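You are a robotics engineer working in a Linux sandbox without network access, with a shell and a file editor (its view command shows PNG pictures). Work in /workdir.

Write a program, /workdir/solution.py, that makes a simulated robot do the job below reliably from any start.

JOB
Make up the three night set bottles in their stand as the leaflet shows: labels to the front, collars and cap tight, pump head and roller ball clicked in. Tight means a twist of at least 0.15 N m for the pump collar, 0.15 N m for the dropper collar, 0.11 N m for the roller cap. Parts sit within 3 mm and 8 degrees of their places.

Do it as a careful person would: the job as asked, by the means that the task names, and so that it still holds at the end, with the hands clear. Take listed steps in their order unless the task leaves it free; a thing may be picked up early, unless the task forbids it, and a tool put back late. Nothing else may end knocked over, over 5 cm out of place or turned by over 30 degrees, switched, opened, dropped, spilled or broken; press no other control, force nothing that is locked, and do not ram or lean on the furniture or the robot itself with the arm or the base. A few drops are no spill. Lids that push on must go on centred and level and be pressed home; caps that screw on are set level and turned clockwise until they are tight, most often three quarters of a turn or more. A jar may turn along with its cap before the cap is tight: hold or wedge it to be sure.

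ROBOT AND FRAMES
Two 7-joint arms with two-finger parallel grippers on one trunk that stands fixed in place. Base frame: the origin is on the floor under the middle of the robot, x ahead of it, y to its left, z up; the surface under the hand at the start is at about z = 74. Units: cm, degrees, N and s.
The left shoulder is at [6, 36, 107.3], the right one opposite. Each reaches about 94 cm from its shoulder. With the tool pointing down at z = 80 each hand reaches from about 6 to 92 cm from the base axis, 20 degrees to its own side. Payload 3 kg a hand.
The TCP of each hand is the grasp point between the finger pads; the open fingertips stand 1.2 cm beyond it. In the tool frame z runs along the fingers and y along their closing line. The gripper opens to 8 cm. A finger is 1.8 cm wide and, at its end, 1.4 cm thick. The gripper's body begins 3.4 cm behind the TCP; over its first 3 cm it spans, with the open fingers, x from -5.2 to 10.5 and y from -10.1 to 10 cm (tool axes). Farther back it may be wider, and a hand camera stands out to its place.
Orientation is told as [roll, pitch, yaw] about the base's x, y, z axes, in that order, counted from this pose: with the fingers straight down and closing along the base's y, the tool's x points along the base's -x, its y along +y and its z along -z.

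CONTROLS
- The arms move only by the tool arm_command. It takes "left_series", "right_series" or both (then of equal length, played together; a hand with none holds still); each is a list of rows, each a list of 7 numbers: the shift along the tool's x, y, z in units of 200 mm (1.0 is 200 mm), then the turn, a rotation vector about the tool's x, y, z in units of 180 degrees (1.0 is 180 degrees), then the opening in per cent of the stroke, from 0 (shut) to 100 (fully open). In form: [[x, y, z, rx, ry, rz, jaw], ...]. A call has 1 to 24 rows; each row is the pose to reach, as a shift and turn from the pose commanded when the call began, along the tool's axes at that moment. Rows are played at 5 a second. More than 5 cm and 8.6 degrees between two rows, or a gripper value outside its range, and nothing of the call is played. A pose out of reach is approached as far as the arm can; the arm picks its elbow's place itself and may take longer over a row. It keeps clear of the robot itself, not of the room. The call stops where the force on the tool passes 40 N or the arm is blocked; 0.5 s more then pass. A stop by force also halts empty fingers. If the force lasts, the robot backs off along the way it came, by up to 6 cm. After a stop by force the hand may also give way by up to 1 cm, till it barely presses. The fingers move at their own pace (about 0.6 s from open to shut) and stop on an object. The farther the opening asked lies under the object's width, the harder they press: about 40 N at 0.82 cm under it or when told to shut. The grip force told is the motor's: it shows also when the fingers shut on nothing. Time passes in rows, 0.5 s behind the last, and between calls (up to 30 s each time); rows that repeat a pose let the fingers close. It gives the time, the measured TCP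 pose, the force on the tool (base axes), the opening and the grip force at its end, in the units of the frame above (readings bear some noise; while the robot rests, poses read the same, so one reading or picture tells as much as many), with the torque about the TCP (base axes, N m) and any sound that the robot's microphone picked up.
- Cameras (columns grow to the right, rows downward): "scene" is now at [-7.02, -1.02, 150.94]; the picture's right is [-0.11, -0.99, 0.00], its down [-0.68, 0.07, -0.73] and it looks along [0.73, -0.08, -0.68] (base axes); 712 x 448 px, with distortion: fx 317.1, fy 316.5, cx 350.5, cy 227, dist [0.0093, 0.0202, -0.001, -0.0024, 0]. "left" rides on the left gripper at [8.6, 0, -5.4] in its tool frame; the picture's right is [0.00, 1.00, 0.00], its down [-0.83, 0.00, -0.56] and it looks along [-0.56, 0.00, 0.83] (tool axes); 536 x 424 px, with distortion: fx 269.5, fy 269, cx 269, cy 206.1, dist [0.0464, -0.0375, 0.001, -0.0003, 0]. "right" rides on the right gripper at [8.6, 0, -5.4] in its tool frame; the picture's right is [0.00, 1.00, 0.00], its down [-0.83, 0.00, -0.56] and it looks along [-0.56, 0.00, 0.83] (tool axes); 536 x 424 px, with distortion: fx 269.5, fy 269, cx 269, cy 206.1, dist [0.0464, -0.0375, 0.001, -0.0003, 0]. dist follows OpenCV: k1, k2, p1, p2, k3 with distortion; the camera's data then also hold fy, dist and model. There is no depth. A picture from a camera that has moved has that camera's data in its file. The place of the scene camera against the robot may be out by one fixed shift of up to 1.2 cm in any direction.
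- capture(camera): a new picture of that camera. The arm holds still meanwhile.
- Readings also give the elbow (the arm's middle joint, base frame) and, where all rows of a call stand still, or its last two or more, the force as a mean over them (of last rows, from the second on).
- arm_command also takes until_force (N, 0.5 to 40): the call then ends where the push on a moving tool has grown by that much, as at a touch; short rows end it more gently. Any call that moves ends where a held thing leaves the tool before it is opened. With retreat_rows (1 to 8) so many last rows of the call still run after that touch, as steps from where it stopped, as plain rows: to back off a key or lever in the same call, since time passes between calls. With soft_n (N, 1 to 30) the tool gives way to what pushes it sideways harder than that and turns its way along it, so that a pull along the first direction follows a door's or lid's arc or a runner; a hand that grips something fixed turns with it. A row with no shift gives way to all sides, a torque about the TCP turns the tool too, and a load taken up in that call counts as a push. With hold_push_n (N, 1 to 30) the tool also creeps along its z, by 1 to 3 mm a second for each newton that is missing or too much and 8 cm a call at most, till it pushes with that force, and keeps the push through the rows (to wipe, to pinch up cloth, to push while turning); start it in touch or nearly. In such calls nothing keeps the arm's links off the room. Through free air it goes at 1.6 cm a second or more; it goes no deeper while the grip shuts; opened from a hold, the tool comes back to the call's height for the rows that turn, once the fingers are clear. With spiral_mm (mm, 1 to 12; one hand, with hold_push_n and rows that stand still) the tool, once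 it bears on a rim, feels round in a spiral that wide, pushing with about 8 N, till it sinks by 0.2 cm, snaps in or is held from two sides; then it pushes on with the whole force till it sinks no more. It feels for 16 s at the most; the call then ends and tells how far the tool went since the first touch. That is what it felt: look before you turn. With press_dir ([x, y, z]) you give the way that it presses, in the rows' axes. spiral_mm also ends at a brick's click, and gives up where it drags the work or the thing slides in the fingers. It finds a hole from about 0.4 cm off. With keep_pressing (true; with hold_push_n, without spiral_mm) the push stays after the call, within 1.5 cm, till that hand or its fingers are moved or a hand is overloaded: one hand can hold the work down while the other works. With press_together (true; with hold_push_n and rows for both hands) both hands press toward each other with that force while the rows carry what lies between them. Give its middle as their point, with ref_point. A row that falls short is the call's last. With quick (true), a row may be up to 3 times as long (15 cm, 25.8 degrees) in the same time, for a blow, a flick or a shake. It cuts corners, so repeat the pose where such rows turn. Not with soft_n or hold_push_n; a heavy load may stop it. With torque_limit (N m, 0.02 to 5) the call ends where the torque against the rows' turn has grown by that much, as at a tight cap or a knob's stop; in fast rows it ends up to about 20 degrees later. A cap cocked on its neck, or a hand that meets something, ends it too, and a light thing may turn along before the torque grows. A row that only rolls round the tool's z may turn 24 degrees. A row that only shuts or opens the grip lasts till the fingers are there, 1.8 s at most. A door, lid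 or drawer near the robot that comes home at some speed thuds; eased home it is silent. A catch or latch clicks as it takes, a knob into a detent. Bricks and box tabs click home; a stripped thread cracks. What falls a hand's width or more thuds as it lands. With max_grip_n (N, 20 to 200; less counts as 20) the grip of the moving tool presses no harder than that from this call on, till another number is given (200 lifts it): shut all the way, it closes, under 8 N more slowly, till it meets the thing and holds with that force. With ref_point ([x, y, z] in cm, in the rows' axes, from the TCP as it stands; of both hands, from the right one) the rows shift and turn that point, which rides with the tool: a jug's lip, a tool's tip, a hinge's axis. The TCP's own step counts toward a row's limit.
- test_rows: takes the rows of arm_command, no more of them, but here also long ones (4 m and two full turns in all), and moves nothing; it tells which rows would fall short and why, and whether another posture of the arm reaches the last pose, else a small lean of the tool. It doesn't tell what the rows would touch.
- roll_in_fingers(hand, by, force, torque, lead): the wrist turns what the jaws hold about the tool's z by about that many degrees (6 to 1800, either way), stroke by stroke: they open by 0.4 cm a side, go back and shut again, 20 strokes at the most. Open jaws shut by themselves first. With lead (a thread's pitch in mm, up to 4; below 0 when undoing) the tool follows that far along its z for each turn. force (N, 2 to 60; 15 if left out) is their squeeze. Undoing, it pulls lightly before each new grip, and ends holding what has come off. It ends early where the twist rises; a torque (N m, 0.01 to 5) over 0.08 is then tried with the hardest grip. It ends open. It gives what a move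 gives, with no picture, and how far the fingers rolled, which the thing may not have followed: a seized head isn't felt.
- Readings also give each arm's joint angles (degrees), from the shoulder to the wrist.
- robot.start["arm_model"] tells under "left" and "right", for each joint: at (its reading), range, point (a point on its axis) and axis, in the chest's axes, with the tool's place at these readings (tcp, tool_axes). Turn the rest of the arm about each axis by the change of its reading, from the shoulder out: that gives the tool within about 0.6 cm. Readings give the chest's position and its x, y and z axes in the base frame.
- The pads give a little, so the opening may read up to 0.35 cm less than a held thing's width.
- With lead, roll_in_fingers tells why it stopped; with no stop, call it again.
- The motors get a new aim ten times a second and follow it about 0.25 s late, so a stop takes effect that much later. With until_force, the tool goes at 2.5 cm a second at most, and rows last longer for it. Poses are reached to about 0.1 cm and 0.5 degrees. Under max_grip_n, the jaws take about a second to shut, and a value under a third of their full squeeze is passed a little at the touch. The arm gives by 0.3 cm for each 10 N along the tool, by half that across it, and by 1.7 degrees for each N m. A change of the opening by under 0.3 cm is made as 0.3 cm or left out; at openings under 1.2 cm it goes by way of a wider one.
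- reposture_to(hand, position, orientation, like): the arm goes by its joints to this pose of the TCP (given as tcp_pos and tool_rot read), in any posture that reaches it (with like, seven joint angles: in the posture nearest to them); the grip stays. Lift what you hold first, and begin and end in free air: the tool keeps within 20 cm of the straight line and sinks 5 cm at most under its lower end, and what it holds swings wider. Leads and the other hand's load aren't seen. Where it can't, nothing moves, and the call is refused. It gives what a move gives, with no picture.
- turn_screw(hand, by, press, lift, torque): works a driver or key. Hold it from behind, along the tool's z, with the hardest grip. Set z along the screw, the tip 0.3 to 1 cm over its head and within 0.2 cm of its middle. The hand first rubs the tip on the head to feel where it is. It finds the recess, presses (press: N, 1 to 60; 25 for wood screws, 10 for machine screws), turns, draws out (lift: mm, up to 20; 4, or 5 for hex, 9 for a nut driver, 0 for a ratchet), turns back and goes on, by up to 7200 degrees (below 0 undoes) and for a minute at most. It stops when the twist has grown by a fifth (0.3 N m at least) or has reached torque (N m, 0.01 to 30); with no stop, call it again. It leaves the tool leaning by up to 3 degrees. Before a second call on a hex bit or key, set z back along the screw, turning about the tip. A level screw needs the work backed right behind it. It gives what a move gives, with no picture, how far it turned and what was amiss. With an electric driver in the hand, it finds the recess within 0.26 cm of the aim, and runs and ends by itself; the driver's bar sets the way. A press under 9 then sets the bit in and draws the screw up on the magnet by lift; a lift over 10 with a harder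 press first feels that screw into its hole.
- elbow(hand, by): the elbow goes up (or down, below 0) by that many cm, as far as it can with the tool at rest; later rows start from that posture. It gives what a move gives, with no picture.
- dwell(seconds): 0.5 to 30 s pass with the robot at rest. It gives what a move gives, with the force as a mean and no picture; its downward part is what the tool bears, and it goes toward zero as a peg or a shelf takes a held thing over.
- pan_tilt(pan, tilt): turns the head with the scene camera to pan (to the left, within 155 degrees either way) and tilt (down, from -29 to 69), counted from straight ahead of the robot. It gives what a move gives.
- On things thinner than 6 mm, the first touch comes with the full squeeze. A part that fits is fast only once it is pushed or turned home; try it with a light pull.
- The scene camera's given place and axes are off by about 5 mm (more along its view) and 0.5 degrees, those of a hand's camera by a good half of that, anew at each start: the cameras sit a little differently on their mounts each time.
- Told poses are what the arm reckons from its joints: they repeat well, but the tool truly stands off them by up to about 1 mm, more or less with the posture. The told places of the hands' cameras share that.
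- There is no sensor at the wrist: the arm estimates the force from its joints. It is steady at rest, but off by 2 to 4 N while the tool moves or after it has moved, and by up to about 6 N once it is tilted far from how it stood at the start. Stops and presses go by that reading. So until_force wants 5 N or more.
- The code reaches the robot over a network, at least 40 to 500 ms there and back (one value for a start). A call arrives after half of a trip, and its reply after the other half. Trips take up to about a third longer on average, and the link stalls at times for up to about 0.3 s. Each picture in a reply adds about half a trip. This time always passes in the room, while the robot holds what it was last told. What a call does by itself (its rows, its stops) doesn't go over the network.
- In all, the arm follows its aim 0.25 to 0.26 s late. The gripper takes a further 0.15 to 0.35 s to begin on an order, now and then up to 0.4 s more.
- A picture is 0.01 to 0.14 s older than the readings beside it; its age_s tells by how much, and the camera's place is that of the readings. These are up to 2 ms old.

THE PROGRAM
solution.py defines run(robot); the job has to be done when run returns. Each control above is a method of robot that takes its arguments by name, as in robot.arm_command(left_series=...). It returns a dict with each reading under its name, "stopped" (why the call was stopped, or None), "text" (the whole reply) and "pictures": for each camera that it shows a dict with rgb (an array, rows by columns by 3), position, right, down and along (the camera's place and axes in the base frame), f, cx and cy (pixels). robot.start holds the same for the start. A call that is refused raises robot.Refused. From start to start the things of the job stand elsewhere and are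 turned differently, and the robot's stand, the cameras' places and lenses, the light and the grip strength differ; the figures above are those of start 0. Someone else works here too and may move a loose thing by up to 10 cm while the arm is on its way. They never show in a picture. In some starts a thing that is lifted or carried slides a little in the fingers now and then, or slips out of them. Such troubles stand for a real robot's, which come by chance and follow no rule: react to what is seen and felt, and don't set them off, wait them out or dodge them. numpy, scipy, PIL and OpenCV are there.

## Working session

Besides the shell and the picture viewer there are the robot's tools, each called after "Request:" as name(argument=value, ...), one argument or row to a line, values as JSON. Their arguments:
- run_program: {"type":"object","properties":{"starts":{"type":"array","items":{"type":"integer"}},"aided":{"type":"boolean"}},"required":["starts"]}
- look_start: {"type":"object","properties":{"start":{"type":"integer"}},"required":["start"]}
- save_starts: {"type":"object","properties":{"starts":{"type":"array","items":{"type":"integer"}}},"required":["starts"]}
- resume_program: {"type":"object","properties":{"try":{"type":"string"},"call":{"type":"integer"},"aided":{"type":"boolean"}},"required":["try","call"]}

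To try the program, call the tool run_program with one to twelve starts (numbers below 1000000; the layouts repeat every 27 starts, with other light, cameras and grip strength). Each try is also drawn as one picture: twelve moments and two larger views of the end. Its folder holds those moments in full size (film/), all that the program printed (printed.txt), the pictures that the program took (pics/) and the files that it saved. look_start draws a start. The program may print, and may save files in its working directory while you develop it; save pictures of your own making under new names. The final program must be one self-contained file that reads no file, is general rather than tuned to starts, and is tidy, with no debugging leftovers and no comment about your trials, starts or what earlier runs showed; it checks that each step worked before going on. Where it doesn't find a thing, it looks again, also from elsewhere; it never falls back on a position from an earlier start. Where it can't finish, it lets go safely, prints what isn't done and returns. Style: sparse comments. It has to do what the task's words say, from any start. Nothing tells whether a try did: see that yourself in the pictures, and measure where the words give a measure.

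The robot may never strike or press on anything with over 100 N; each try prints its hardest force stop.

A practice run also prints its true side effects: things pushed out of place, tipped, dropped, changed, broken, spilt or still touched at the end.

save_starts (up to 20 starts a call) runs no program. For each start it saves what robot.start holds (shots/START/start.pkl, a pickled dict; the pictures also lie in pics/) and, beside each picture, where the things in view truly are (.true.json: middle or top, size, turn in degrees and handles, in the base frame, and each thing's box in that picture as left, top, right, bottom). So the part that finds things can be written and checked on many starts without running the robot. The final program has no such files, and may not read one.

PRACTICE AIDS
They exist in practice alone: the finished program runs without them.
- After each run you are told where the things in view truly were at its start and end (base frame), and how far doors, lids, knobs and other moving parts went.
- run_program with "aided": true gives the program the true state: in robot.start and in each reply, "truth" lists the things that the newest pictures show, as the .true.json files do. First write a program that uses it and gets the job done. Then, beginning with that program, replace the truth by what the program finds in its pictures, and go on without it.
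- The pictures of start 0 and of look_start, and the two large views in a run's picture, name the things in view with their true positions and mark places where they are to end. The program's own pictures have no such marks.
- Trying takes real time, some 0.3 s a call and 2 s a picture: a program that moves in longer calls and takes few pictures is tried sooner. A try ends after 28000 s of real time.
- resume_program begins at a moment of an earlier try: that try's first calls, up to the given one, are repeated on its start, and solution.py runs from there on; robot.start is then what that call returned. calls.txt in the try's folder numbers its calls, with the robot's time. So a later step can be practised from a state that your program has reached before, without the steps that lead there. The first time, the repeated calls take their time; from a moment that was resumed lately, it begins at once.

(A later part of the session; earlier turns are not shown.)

```bash
cd /workdir/dev; cat arm.py; cat bench.py
```

```text
class Trouble(Exception):
    pass


class Slipped(Trouble):
    pass


def tool_axes(yaw=0.0, pitch=0.0):
    return about_z(yaw) @ turn([0, pitch, 0]) @ TOOL_DOWN


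def rotvec(matrix):
    return Rotation.from_matrix(matrix).as_rotvec(degrees=True)


class Hold:
    """How a gripped thing sits in the tool's frame."""

    def __init__(self, name, body, pos, axes):
        self.name, self.offset, self.axes = name, (body.pos - pos) @ axes, axes.T @ body.axes
        self.offset[1] *= name == "stand"

    def body(self, pos, axes):
        return Body(SHAPES[self.name], pos + axes @ self.offset, axes @ self.axes)

    def tool_pose(self, body):
        axes = body.axes @ self.axes.T
        return body.pos - axes @ self.offset, axes


class Arm:
    def __init__(self, robot, readings, side):
        self.robot, self.readings, self.side = robot, readings, side
        self.sign = 1 if side == "left" else -1
        self.opening, self.hold, self.sounds = 8.0, None, ""
        self.mount, self.level = np.zeros(6), TABLE
        self.eye_in_tool = (readings["pictures"][side]["position"] - self.pos) @ self.axes
        model = readings["arm_model"][side]
        shoulder, elbow, wrist = np.array(model["point"])[[1, 3, 5]]
        self.shoulder = shoulder + readings["chest position"]
        self.span = np.linalg.norm(elbow - shoulder) + np.linalg.norm(wrist - elbow)
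        hand, along = model["tcp"] - wrist, np.array(model["axis"][6])
        self.hand_length, self.hand_offset = abs(hand @ along), np.linalg.norm(np.cross(hand, along))

    pos = property(lambda self: np.array(self.readings[self.side + "_tcp_pos"], float))
    force = property(lambda self: np.array(self.readings[self.side + "_ft_force"], float))
    twist = property(lambda self: self.readings[self.side + "_ft_torque"][2])
    gap = property(lambda self: self.readings[self.side + "_finger_gap"])
    yaw = property(lambda self: self.wrist_yaw(self.pos, self.axes))
    load = property(lambda self: self.hold.body(self.pos, self.axes))

    @property
    def axes(self):
        return Rotation.from_euler("xyz", self.readings[self.side + "_tool_rot"], degrees=True).as_matrix() @ TOOL_DOWN

    def middle_yaw(self, pos):
        return math.degrees(math.atan2(pos[1] - self.shoulder[1], pos[0] - self.shoulder[0])) - 45 * self.sign

    def wrist_yaw(self, pos, axes):
        """The tool's yaw, counted the way round that the wrist can get there."""
        middle = self.middle_yaw(pos)
        return middle + wrap(math.degrees(math.atan2(-axes[0, 1], axes[1, 1])) - middle)

    def wrist_room(self, pos, axes):
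        return 145 - abs(self.wrist_yaw(pos, axes) - self.middle_yaw(pos))

    def reach(self, pos, axes=TOOL_DOWN):
        """How much farther the arm could stretch at this pose."""
        way = (pos - self.shoulder) @ axes - self.hand_length * UP
        return self.span - math.hypot(way[2], math.hypot(*way[:2]) - self.hand_offset)

    def drawn_in(self, pos, axes):
        return pos + unit((self.shoulder - pos) * (1, 1, 0)) * max(1.5 - self.reach(pos, axes), 0) * 1.1

    def call(self, control, **arguments):
        try:
            reply = getattr(self.robot, control)(**arguments)
        except self.robot.Refused as refusal:
            raise Trouble(f"a call was refused: {refusal}") from refusal
        self.readings.update(reply)
        self.sounds += str(reply.get("heard") or "")
        if self.hold and self.gap < 0.3:
            name, self.hold = self.hold.name, None
            raise Slipped(f"the {name} slipped out of the fingers")
        return reply

    def play_rows(self, rows, **options):
        jaw = float(np.clip(self.opening / 0.08, 0, 100))
        return self.call("arm_command", **{self.side + "_series": [[*map(float, row), jaw] for row in rows]}, **options)

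    def play(self, steps, **options):
        """Plays (shift, turn) steps given in base axes, counted from the pose last commanded."""
        axes = self.axes
        return self.play_rows([np.r_[shift @ axes / 20, spin @ axes / 180] for shift, spin in steps], **options)

    def stay(self, rows=2, **options):
        return self.play_rows(np.zeros((rows, 6)), **options)

    def roll(self, angle, step, **options):
        """Turns about the tool's own axis; clockwise from above where the angle is positive."""
        n = math.ceil(abs(angle) / step + 0.01)
        return self.play_rows([(0, 0, 0, 0, 0, angle * (i + 1) / n / 180) for i in range(n)], **options)

    def shift(self, shift, step=1.0, **options):
        n = int(np.clip(math.ceil(np.linalg.norm(shift) / step), 1, 24))
        return self.play([(shift * (i + 1) / n, np.zeros(3)) for i in range(n)], **options)

    def move(self, pos, axes=None, step=4.0, **options):
        axes = self.axes if axes is None else axes
        shift, spin = pos - self.pos, rotvec(axes @ self.axes.T)
        swing = self.wrist_yaw(pos, axes) - self.yaw
        n = math.ceil(max(np.linalg.norm(shift) / step, max(np.linalg.norm(spin), abs(swing)) / 7.5) * 1.3 + 0.01)
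        if n > 24:
            self.move(self.pos + shift / 2, about_z(swing / 2) @ self.axes, step, **options)
            return self.move(pos, axes, step, **options)
        t = np.arange(1, n + 1) / n
        t = t - 0.3 * np.sin(2 * np.pi * t) / (2 * np.pi)
        reply = self.play([(shift * k, spin * k) for k in t], **options)
        if reply["stopped"]:
            self.stay(3)
            raise Trouble(f"the {self.side} arm was stopped: {reply['stopped']}")

    def settle(self, pos, axes, point=np.zeros(3), within=0.03):
        """Hops till a point of the tool stands where the pose wants it; the arm ignores smaller steps."""
        goal = pos + axes @ point
        for attempt in range(8):
            miss, spin = goal - self.pos - self.axes @ point, rotvec(axes @ self.axes.T)
            if np.linalg.norm(miss) > 1.5 or np.linalg.norm(spin) > 5:
                raise Trouble(f"the {self.side} arm doesn't get to its place")
            askew = np.linalg.norm(spin) > 0.5 and attempt < 3
            if np.linalg.norm(miss[:2]) < within + 0.004 * attempt and abs(miss[2]) < 0.12 and not askew:
                break
            spin = spin * askew
            shift = miss * (0.7 if np.linalg.norm(miss) < 0.15 else 1) - np.cross(np.radians(spin), self.axes @ point)
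            self.play([(shift + 0.25 * UP, spin + UP * askew), (shift, spin)])

    def touch_down(self, z, force=6):
        """Lowers the tool to a little under z, or till it bears on something."""
        if self.pos[2] - z > 2 and self.shift(UP * (z + 1.2 - self.pos[2]), 0.3, until_force=force)["stopped"]:
            self.shift(0.2 * UP)
        for _ in range(4):
            if self.pos[2] < z - 0.25 or self.shift(UP * max(z - 0.5 - self.pos[2], -2.4), 0.1, until_force=force)["stopped"]:
                break

    def ease(self):
        """Takes back a push that is left on the tool."""
        if self.force[2] > 6:
            self.shift(UP * (self.force[2] - 3) / 18, 0.3)

    def open(self, gap):
        self.opening, self.hold = min(gap, 8.0), None
        self.stay(3)

    def grip(self, force):
        self.opening = 0.0
        self.stay(4, max_grip_n=force)

    def fingers(self, shape):
        return [Body(SHAPES[shape], self.pos + self.axes[:, 1] * k * self.gap / 2, self.axes * (1, k, 1)) for k in (1, -1)]

    def look(self):
        picture = self.call("capture", camera=self.side)["pictures"][self.side]
        blockers = self.fingers("finger") + ([self.load] if self.hold else [])
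        view = View(dict(picture, position=self.pos + self.axes @ self.eye_in_tool), self.mount, blockers)
        view.pads = self.fingers("pad")
        return view

    def pose_to_see(self, point, distance, yaw, pitch=0.0):
        axes = tool_axes(yaw, pitch)
        return self.drawn_in(point - axes @ (np.array([-0.45, 0, 0.893]) * distance + self.eye_in_tool), axes), axes


def box_distance(points, boxes):
    return np.linalg.norm(np.maximum(np.maximum(boxes[:, :1] - points, points - boxes[:, 1:]), 0), axis=2).min(0)


class Obstacles:
    def __init__(self, bodies, floor):
        self.points = np.vstack([body.world(body.shape.surface) for body in bodies] + [np.zeros(3)])
        self.floor = floor

    def room(self, pos, axes, gap, hold=None):
        """The least distance from the hand, and from what it holds, to these things; at most 3 cm."""
        points = self.points[np.linalg.norm(self.points[:, :2] - pos[:2], axis=1) < 16]
        fingers = FINGER_BOXES + (0, gap / 2, 0)
        fingers[0, 1, 2] = 1.2
        boxes, local = np.vstack([fingers, PALM_BOXES]), (points - pos) @ axes
        local[:, 1] = np.abs(local[:, 1])
        distance = box_distance(local, boxes)
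        if hold:
            body = hold.body(pos, axes)
            distance = np.minimum(distance, box_distance((points - body.pos) @ body.axes, body.shape.bounds[None]))
        lowest = pos[2] + (boxes * axes[2]).min(1).sum(1).min()
        return min(np.min(distance, initial=3.0), 10 * (lowest - self.floor))


FOUND = 0.27
TRAYS = ("left tray", "right tray")
SEARCH_ORDER = (*BOTTLES, *CAPS, *HOLDERS, "pump head")


def bottle_of(name):
    return name if name in BOTTLES else bottle_of(PARTS[name].base)


def length_below(name):
    return PARTS[name].entry if name in HOLDERS else 0.0


def grips_on(name):
    """The ways to hold a thing from above: from each side that suits the fingers, upright or leaning."""
    sides = (90, 180, 270, 0) if name in BOTTLES else (90,) if name in ROUND else (90, 270)
    for pitch in (0, -12, 12, -24, 24):
        for side in sides:
            for at in STAND_WALLS if name == "stand" else (0,):
                point = np.array([at, 0, PARTS[name].grip + 0.016 * abs(pitch)])
                yield Hold(name, Body(SHAPES[name], np.zeros(3), np.eye(3)), point, tool_axes(side, pitch))


class Bench:
    """Knows what stands where on the table, and takes the hands round it."""

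    def __init__(self, robot):
        readings = dict(robot.start)
        self.arms = [Arm(robot, readings, side) for side in ("left", "right")]
        self.things, self.scores, self.last_seen, self.mounted = {}, {}, {}, []

    @property
    def stand(self):
        return self.things["stand"]

    @property
    def assembly(self):
        return [self.things[name] for name in ("stand", *self.mounted)]

    def tray_under(self, pos):
        for name in TRAYS:
            if (np.abs((pos - self.things[name].pos) @ self.things[name].axes)[:2] < TRAY_HALF).all():
                return name
        return None

    def place_of(self, name):
        part = PARTS[name]
        at = BOTTLES[name][0] if name in BOTTLES else 0
        return Body(SHAPES[name], self.things[part.base].world((at, 0, part.seat)), self.stand.axes)

    def follow(self, name, body):
        """Notes a new pose of the stand or a tray; what it carries goes along."""
        old = self.things[name]
        riders = self.mounted if name == "stand" else [other for other, thing in self.things.items()
                                                       if other.endswith("holder") and self.tray_under(thing.pos) == name]
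        motion = body.axes @ old.axes.T
        for thing in map(self.things.get, riders):
            thing.pos, thing.axes = body.pos + motion @ (thing.pos - old.pos), motion @ thing.axes
        self.things[name] = body

    def obstacles(self, arm, but=None, at=None):
        """All things but the one named, the one held and those that stand in line with the point at."""
        skipped = (but, arm.hold and arm.hold.name)
        return Obstacles([body for name, body in self.things.items() if name not in skipped
                          and (at is None or name in ("stand", *TRAYS) or apart(body.pos, at) > 1.5)], arm.level + TRAY_FLOOR)

    def travel(self, arm, pos, axes):
        """Up, across as low as is clear of things, and down."""
        obstacles, start, start_axes = self.obstacles(arm), arm.pos, arm.axes
        swing = arm.wrist_yaw(pos, axes) - arm.yaw
        lean = rotvec(about_z(-swing) @ axes @ start_axes.T)
        steps = np.linspace(0, 1, 2 + int(apart(pos, start) + abs(swing) / 5))
        for height in np.arange(min(start[2], pos[2]), 108):
            first, last = (np.r_[p[:2], max(p[2], height)] for p in (start, pos))
            if all(obstacles.room(first + (last - first) * t, about_z(swing * t) @ turn(lean * t) @ start_axes,
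                                  max(arm.gap, arm.opening), arm.hold) > (2.0 if arm.hold else 1.2) for t in steps):
                break
        if height > start[2]:
            arm.move(arm.drawn_in(first, start_axes), step=3)
        if height > pos[2]:
            arm.move(arm.drawn_in(last, axes), axes)
        arm.move(pos, axes, 3)

    def park(self, arm):
        home = np.array([46, 46 * arm.sign, 102])
        if np.linalg.norm(arm.pos - home) > 2:
            self.travel(arm, home, tool_axes())

    def give_way_to(self, arm):
        self.park(self.arms[arm.side == "left"])

    def see(self, arm, point, distance, yaw, pitch=0.0):
        obstacles = self.obstacles(arm)
        for farther in range(0, 20, 2):
            pos, axes = arm.pose_to_see(point, distance + farther, yaw, pitch)
            if obstacles.room(pos, axes, max(arm.gap, arm.opening), arm.hold) > 2:
                break
        self.travel(arm, pos, axes)
        return arm.look()

    def best_turn(self, arm, hold, body, rise):
        """How much room and reach the hand has with the body held so, and the body at the turn where that is most."""
        obstacles = self.obstacles(arm, hold.name, body.pos)

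        def ease(turned):
            pos, axes = hold.tool_pose(turned)
            reach = min(arm.reach(pos, axes), arm.reach(pos + rise * UP, axes))
            room = obstacles.room(pos, axes, PARTS[hold.name].width + 1.4)
            return (min(2.5 * room, reach / 2, arm.wrist_room(pos, axes) / 20, 1.0)
                    - max(1.5 - room, 0) / 8 - abs(arm.wrist_yaw(pos, axes)) / 1000)

        turns = [body.moved(spin=spin) for spin in (range(0, 360, 15) if hold.name in ROUND else [0])]
        return max(((ease(turned), turned) for turned in turns), key=lambda option: option[0])

    def plan_grip(self, arm, name, goal):
        """The grip that suits both the thing's place and its goal: its ease, and the tool's pose."""
        options = []
        for hold in grips_on(name):
            ease, body = self.best_turn(arm, hold, self.things[name], 1 + length_below(name))
            ease = min(ease, self.best_turn(arm, hold, goal, PARTS[name].entry + 3)[0])
            pos, axes = hold.tool_pose(body)
            options.append((ease - 2 * abs(axes[2, 0]), pos, axes))
        return max(options, key=lambda option: option[0])

    def survey(self):
        for arm in self.arms:
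            self.park(arm)
        self.find_in_scene()
        for arm, tray in zip(self.arms[::-1], TRAYS[::-1]):
            self.give_way_to(arm)
            centre = self.things[tray].pos
            views = self.views_round(arm, centre)
            calibrate_on_pads(arm, views[0])
            self.calibrate(arm)
            for view in views:
                view.mount(arm.mount)
            self.find_things(arm, centre, views)

    def find_in_scene(self):
        arm, middle, yaws = self.arms[0], np.array([70, 0, TABLE]), range(0, 180, 10)
        for pan in (None, 0, 20, -20):
            if pan is not None:
                arm.call("pan_tilt", pan=pan, tilt=47)
            view = View(arm.call("capture", camera="scene")["pictures"]["scene"], np.zeros(6))
            trays = likely_places(SHAPES["tray"], [view], middle, 55, 1.5, yaws, 2)
            bodies = sorted(trays, key=lambda tray: -tray.pos[1]) + likely_places(SHAPES["stand"], [view], middle, 45, 1.0, yaws, 1)
            if len(bodies) == 3 and all(view.paint_score(body, np.zeros((1, 3))) > 0.35 for body in bodies):
                self.things.update(zip((*TRAYS, "stand"), bodies))
                return
        raise Trouble("the stand and the trays aren't in sight")

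    def find_stand(self, arm):
        for distance, aside in ((26, 0), (36, 0), (36, 12), (36, -12)):
            view = self.see(arm, self.stand.pos + (0, aside, STAND_TOP), distance, 0)
            body, score = locate("stand", [view], self.stand.pos, 18, lambda _: arm.level)
            if score > FOUND:
                self.follow("stand", body)
                return view
        raise Trouble("the stand isn't in sight")

    def calibrate(self, arm):
        first = arm.mount
        for _ in range(3):
            views, top = [self.find_stand(arm)], self.stand.world((0, 0, STAND_TOP))
            views += [self.see(arm, top, 20, yaw * arm.sign, pitch) for yaw, pitch in ((-75, 0), (40, -15))]
            if calibrate_on_stand(arm, views, self.stand) > 0.55:
                arm.level = self.stand.pos[2]
                return
            arm.mount = first
        raise Trouble(f"the {arm.side} camera can't be calibrated")

    def views_round(self, arm, centre):
        return [self.see(arm, centre + (0, aside * arm.sign, 1), distance, yaw * arm.sign)
                for aside, distance, yaw in ((-5, 34, 0), (0, 28, 50), (0, 28, -50))]

    def find_things(self, arm, centre, views):
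        """Finds anew the trays and the loose parts that these views show."""
        for name in TRAYS:
            old = self.things[name]
            if apart(old.pos, centre) < 17:
                body, score = locate("tray", views, old.pos, 13, lambda _: arm.level)
                if score > FOUND:
                    self.follow(name, body.moved(spin=180 * (abs(wrap(body.yaw - old.yaw)) > 90)))
        loose = [name for name in SEARCH_ORDER if name not in self.mounted]
        for name in loose:
            if name in self.things and apart(self.things[name].pos, centre) < 14:
                self.lose(name)
        for name in loose:
            taken = [body.pos for other, body in self.things.items() if other in SEARCH_ORDER and other != name]
            body, score = locate(name, views, centre, 20, lambda pos: arm.level + TRAY_FLOOR * bool(self.tray_under(pos)), taken)
            if score > (self.scores[name] if name in self.things else FOUND):
                self.things[name], self.scores[name] = body, score
                self.things.update({name + " holder": holder for holder in holder_of(name, body)})

    def lose(self, name):
        self.last_seen[name] = self.things.pop(name).pos
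        if name in self.mounted:
            self.mounted.remove(name)

    def search(self, name):
        """Looks for a part where it was last, then all over the working place."""
        spots = [self.things[other].pos + (ahead, 0, 0) for ahead in (0, -12) for other in (*TRAYS, "stand")]
        if name in self.last_seen:
            spots.sort(key=lambda spot: apart(spot, self.last_seen[name]))
            spots.insert(0, np.r_[self.last_seen[name][:2], TABLE])
        for spot in spots:
            arm = max(self.arms, key=lambda arm: arm.reach(spot))
            self.give_way_to(arm)
            self.find_things(arm, spot, self.views_round(arm, spot))
            if name in self.things:
                return
        raise Trouble(f"the {name} can't be found")

    def still_there(self, name, views):
        """Whether the views show the thing about where it was; its pose is left as it is."""
        body = self.things[name]
        others = self.assembly if name == "stand" else holder_of(name, body)
        return fit(body.moved(), views, 0.1, 0, 1, [other for other in others if other is not body]) > 0.35

    def measure(self, arm, name):
        """Measures a loose thing from close by; one that isn't there is marked as lost."""
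        body = self.things[name]
        point = body.world((0, 0, PARTS[name].grip))
        views = [self.see(arm, point, 16, yaw * arm.sign) for yaw in (-45, 15)]
        refine(name, body, views)
        if likeness(body, views, holder_of(name, body)) < FOUND:
            self.lose(name)
            raise Trouble(f"the {name} is no longer where it was")

    def track_stand(self, views, pivot=(0, 0, 0), span=3):
        stand, riders = self.stand.moved(), self.assembly[1:]
        snap(stand, views, (0.4, 0.4, 0), 0.1, spins(span, 1.5), riders, pivot=pivot)
        if fit(stand, views, (0.3, 0.3, 0.05), 0, 2, riders) < 0.4:
            return False
        self.follow("stand", stand)
        return True

    def inspect(self, arm, name):
        """Measures the stand at a part's place, and the bottle there with what is on it."""
        bottle = bottle_of(name)
        at, *_, height, _ = BOTTLES[bottle]
        for _ in range(3):
            point = self.stand.world((at, 0, height if bottle in self.mounted else STAND_TOP))
            views = [self.see(arm, point, 16, self.stand.yaw + 90 + 4 * at + aside * arm.sign) for aside in (-32, 32)]
            if self.track_stand(views):
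                for other in self.mounted:
                    if bottle_of(other) == bottle:
                        fit(self.things[other], views, 0.08, 1, 1, self.assembly, reaches=(4, 3, 2, 2, 1.5))
                return views
            self.find_stand(arm)
        raise Trouble("the stand can't be measured")

    def place_for_stand(self, view):
        """The nearest pose on bare table where the stand faces the robot and both arms reach its pockets."""
        trays = [self.things[name] for name in TRAYS]
        outline = np.vstack([tray.world(tray.shape.points) for tray in trays])
        yaw = self.stand.yaw if abs(wrap(self.stand.yaw + 90)) < 30 else -90
        footprint, wood = grid((STAND_HALF[0] + 2, STAND_HALF[1] + 2.3, 0), 1), cv2.blur(view.paint("wood"), (7, 7))

        def free(body):
            if box_distance((outline - body.pos) @ body.axes, body.shape.bounds[None]).min() < 1.2:
                return False
            points = body.world(footprint)
            pixels = view.project(points)
            covered = np.any([thing.hides(points, view.eye, 0.8) for thing in (self.stand, *trays, *view.blockers)], 0)
            return np.mean(covered | view.inside(pixels) & (view.sample(wood, pixels[:, None])[:, 0] > 0.3)) > 0.97

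        bodies = [Body(self.stand.shape, self.stand.pos + shift, about_z(yaw)) for shift in grid(((-18, 2), 12, 0), 1)]
        bodies.sort(key=lambda body: apart(body.pos, self.stand.pos) / 10 - min(self.reach_round(body), 4))
        return next(filter(free, bodies), None)

    def free_spot(self, arm, name):
        """An upright pose on a tray, in easy reach and away from the other things."""
        others = [body.pos for other, body in self.things.items() if other not in (name, *TRAYS)]
        spots = np.vstack([self.things[tray].world(grid((10, 4.5, 0), 1.5)) for tray in TRAYS])
        spot = max(spots, key=lambda pos: min(*(apart(pos, other) for other in others), arm.reach(pos + 6 * UP) + 2, 9)
                   - apart(pos, self.things[name].pos) / 20)
        return Body(SHAPES[name], np.r_[spot[:2], arm.level + TRAY_FLOOR], self.stand.axes)

    def reach_round(self, stand):
        left, right = self.arms
        return min(arm.reach(stand.world((BOTTLES[name][0], 0, 10))) for arm, name in
                   ((left, "lotion bottle"), (left, "eye gel bottle"), (right, "serum bottle")))
```

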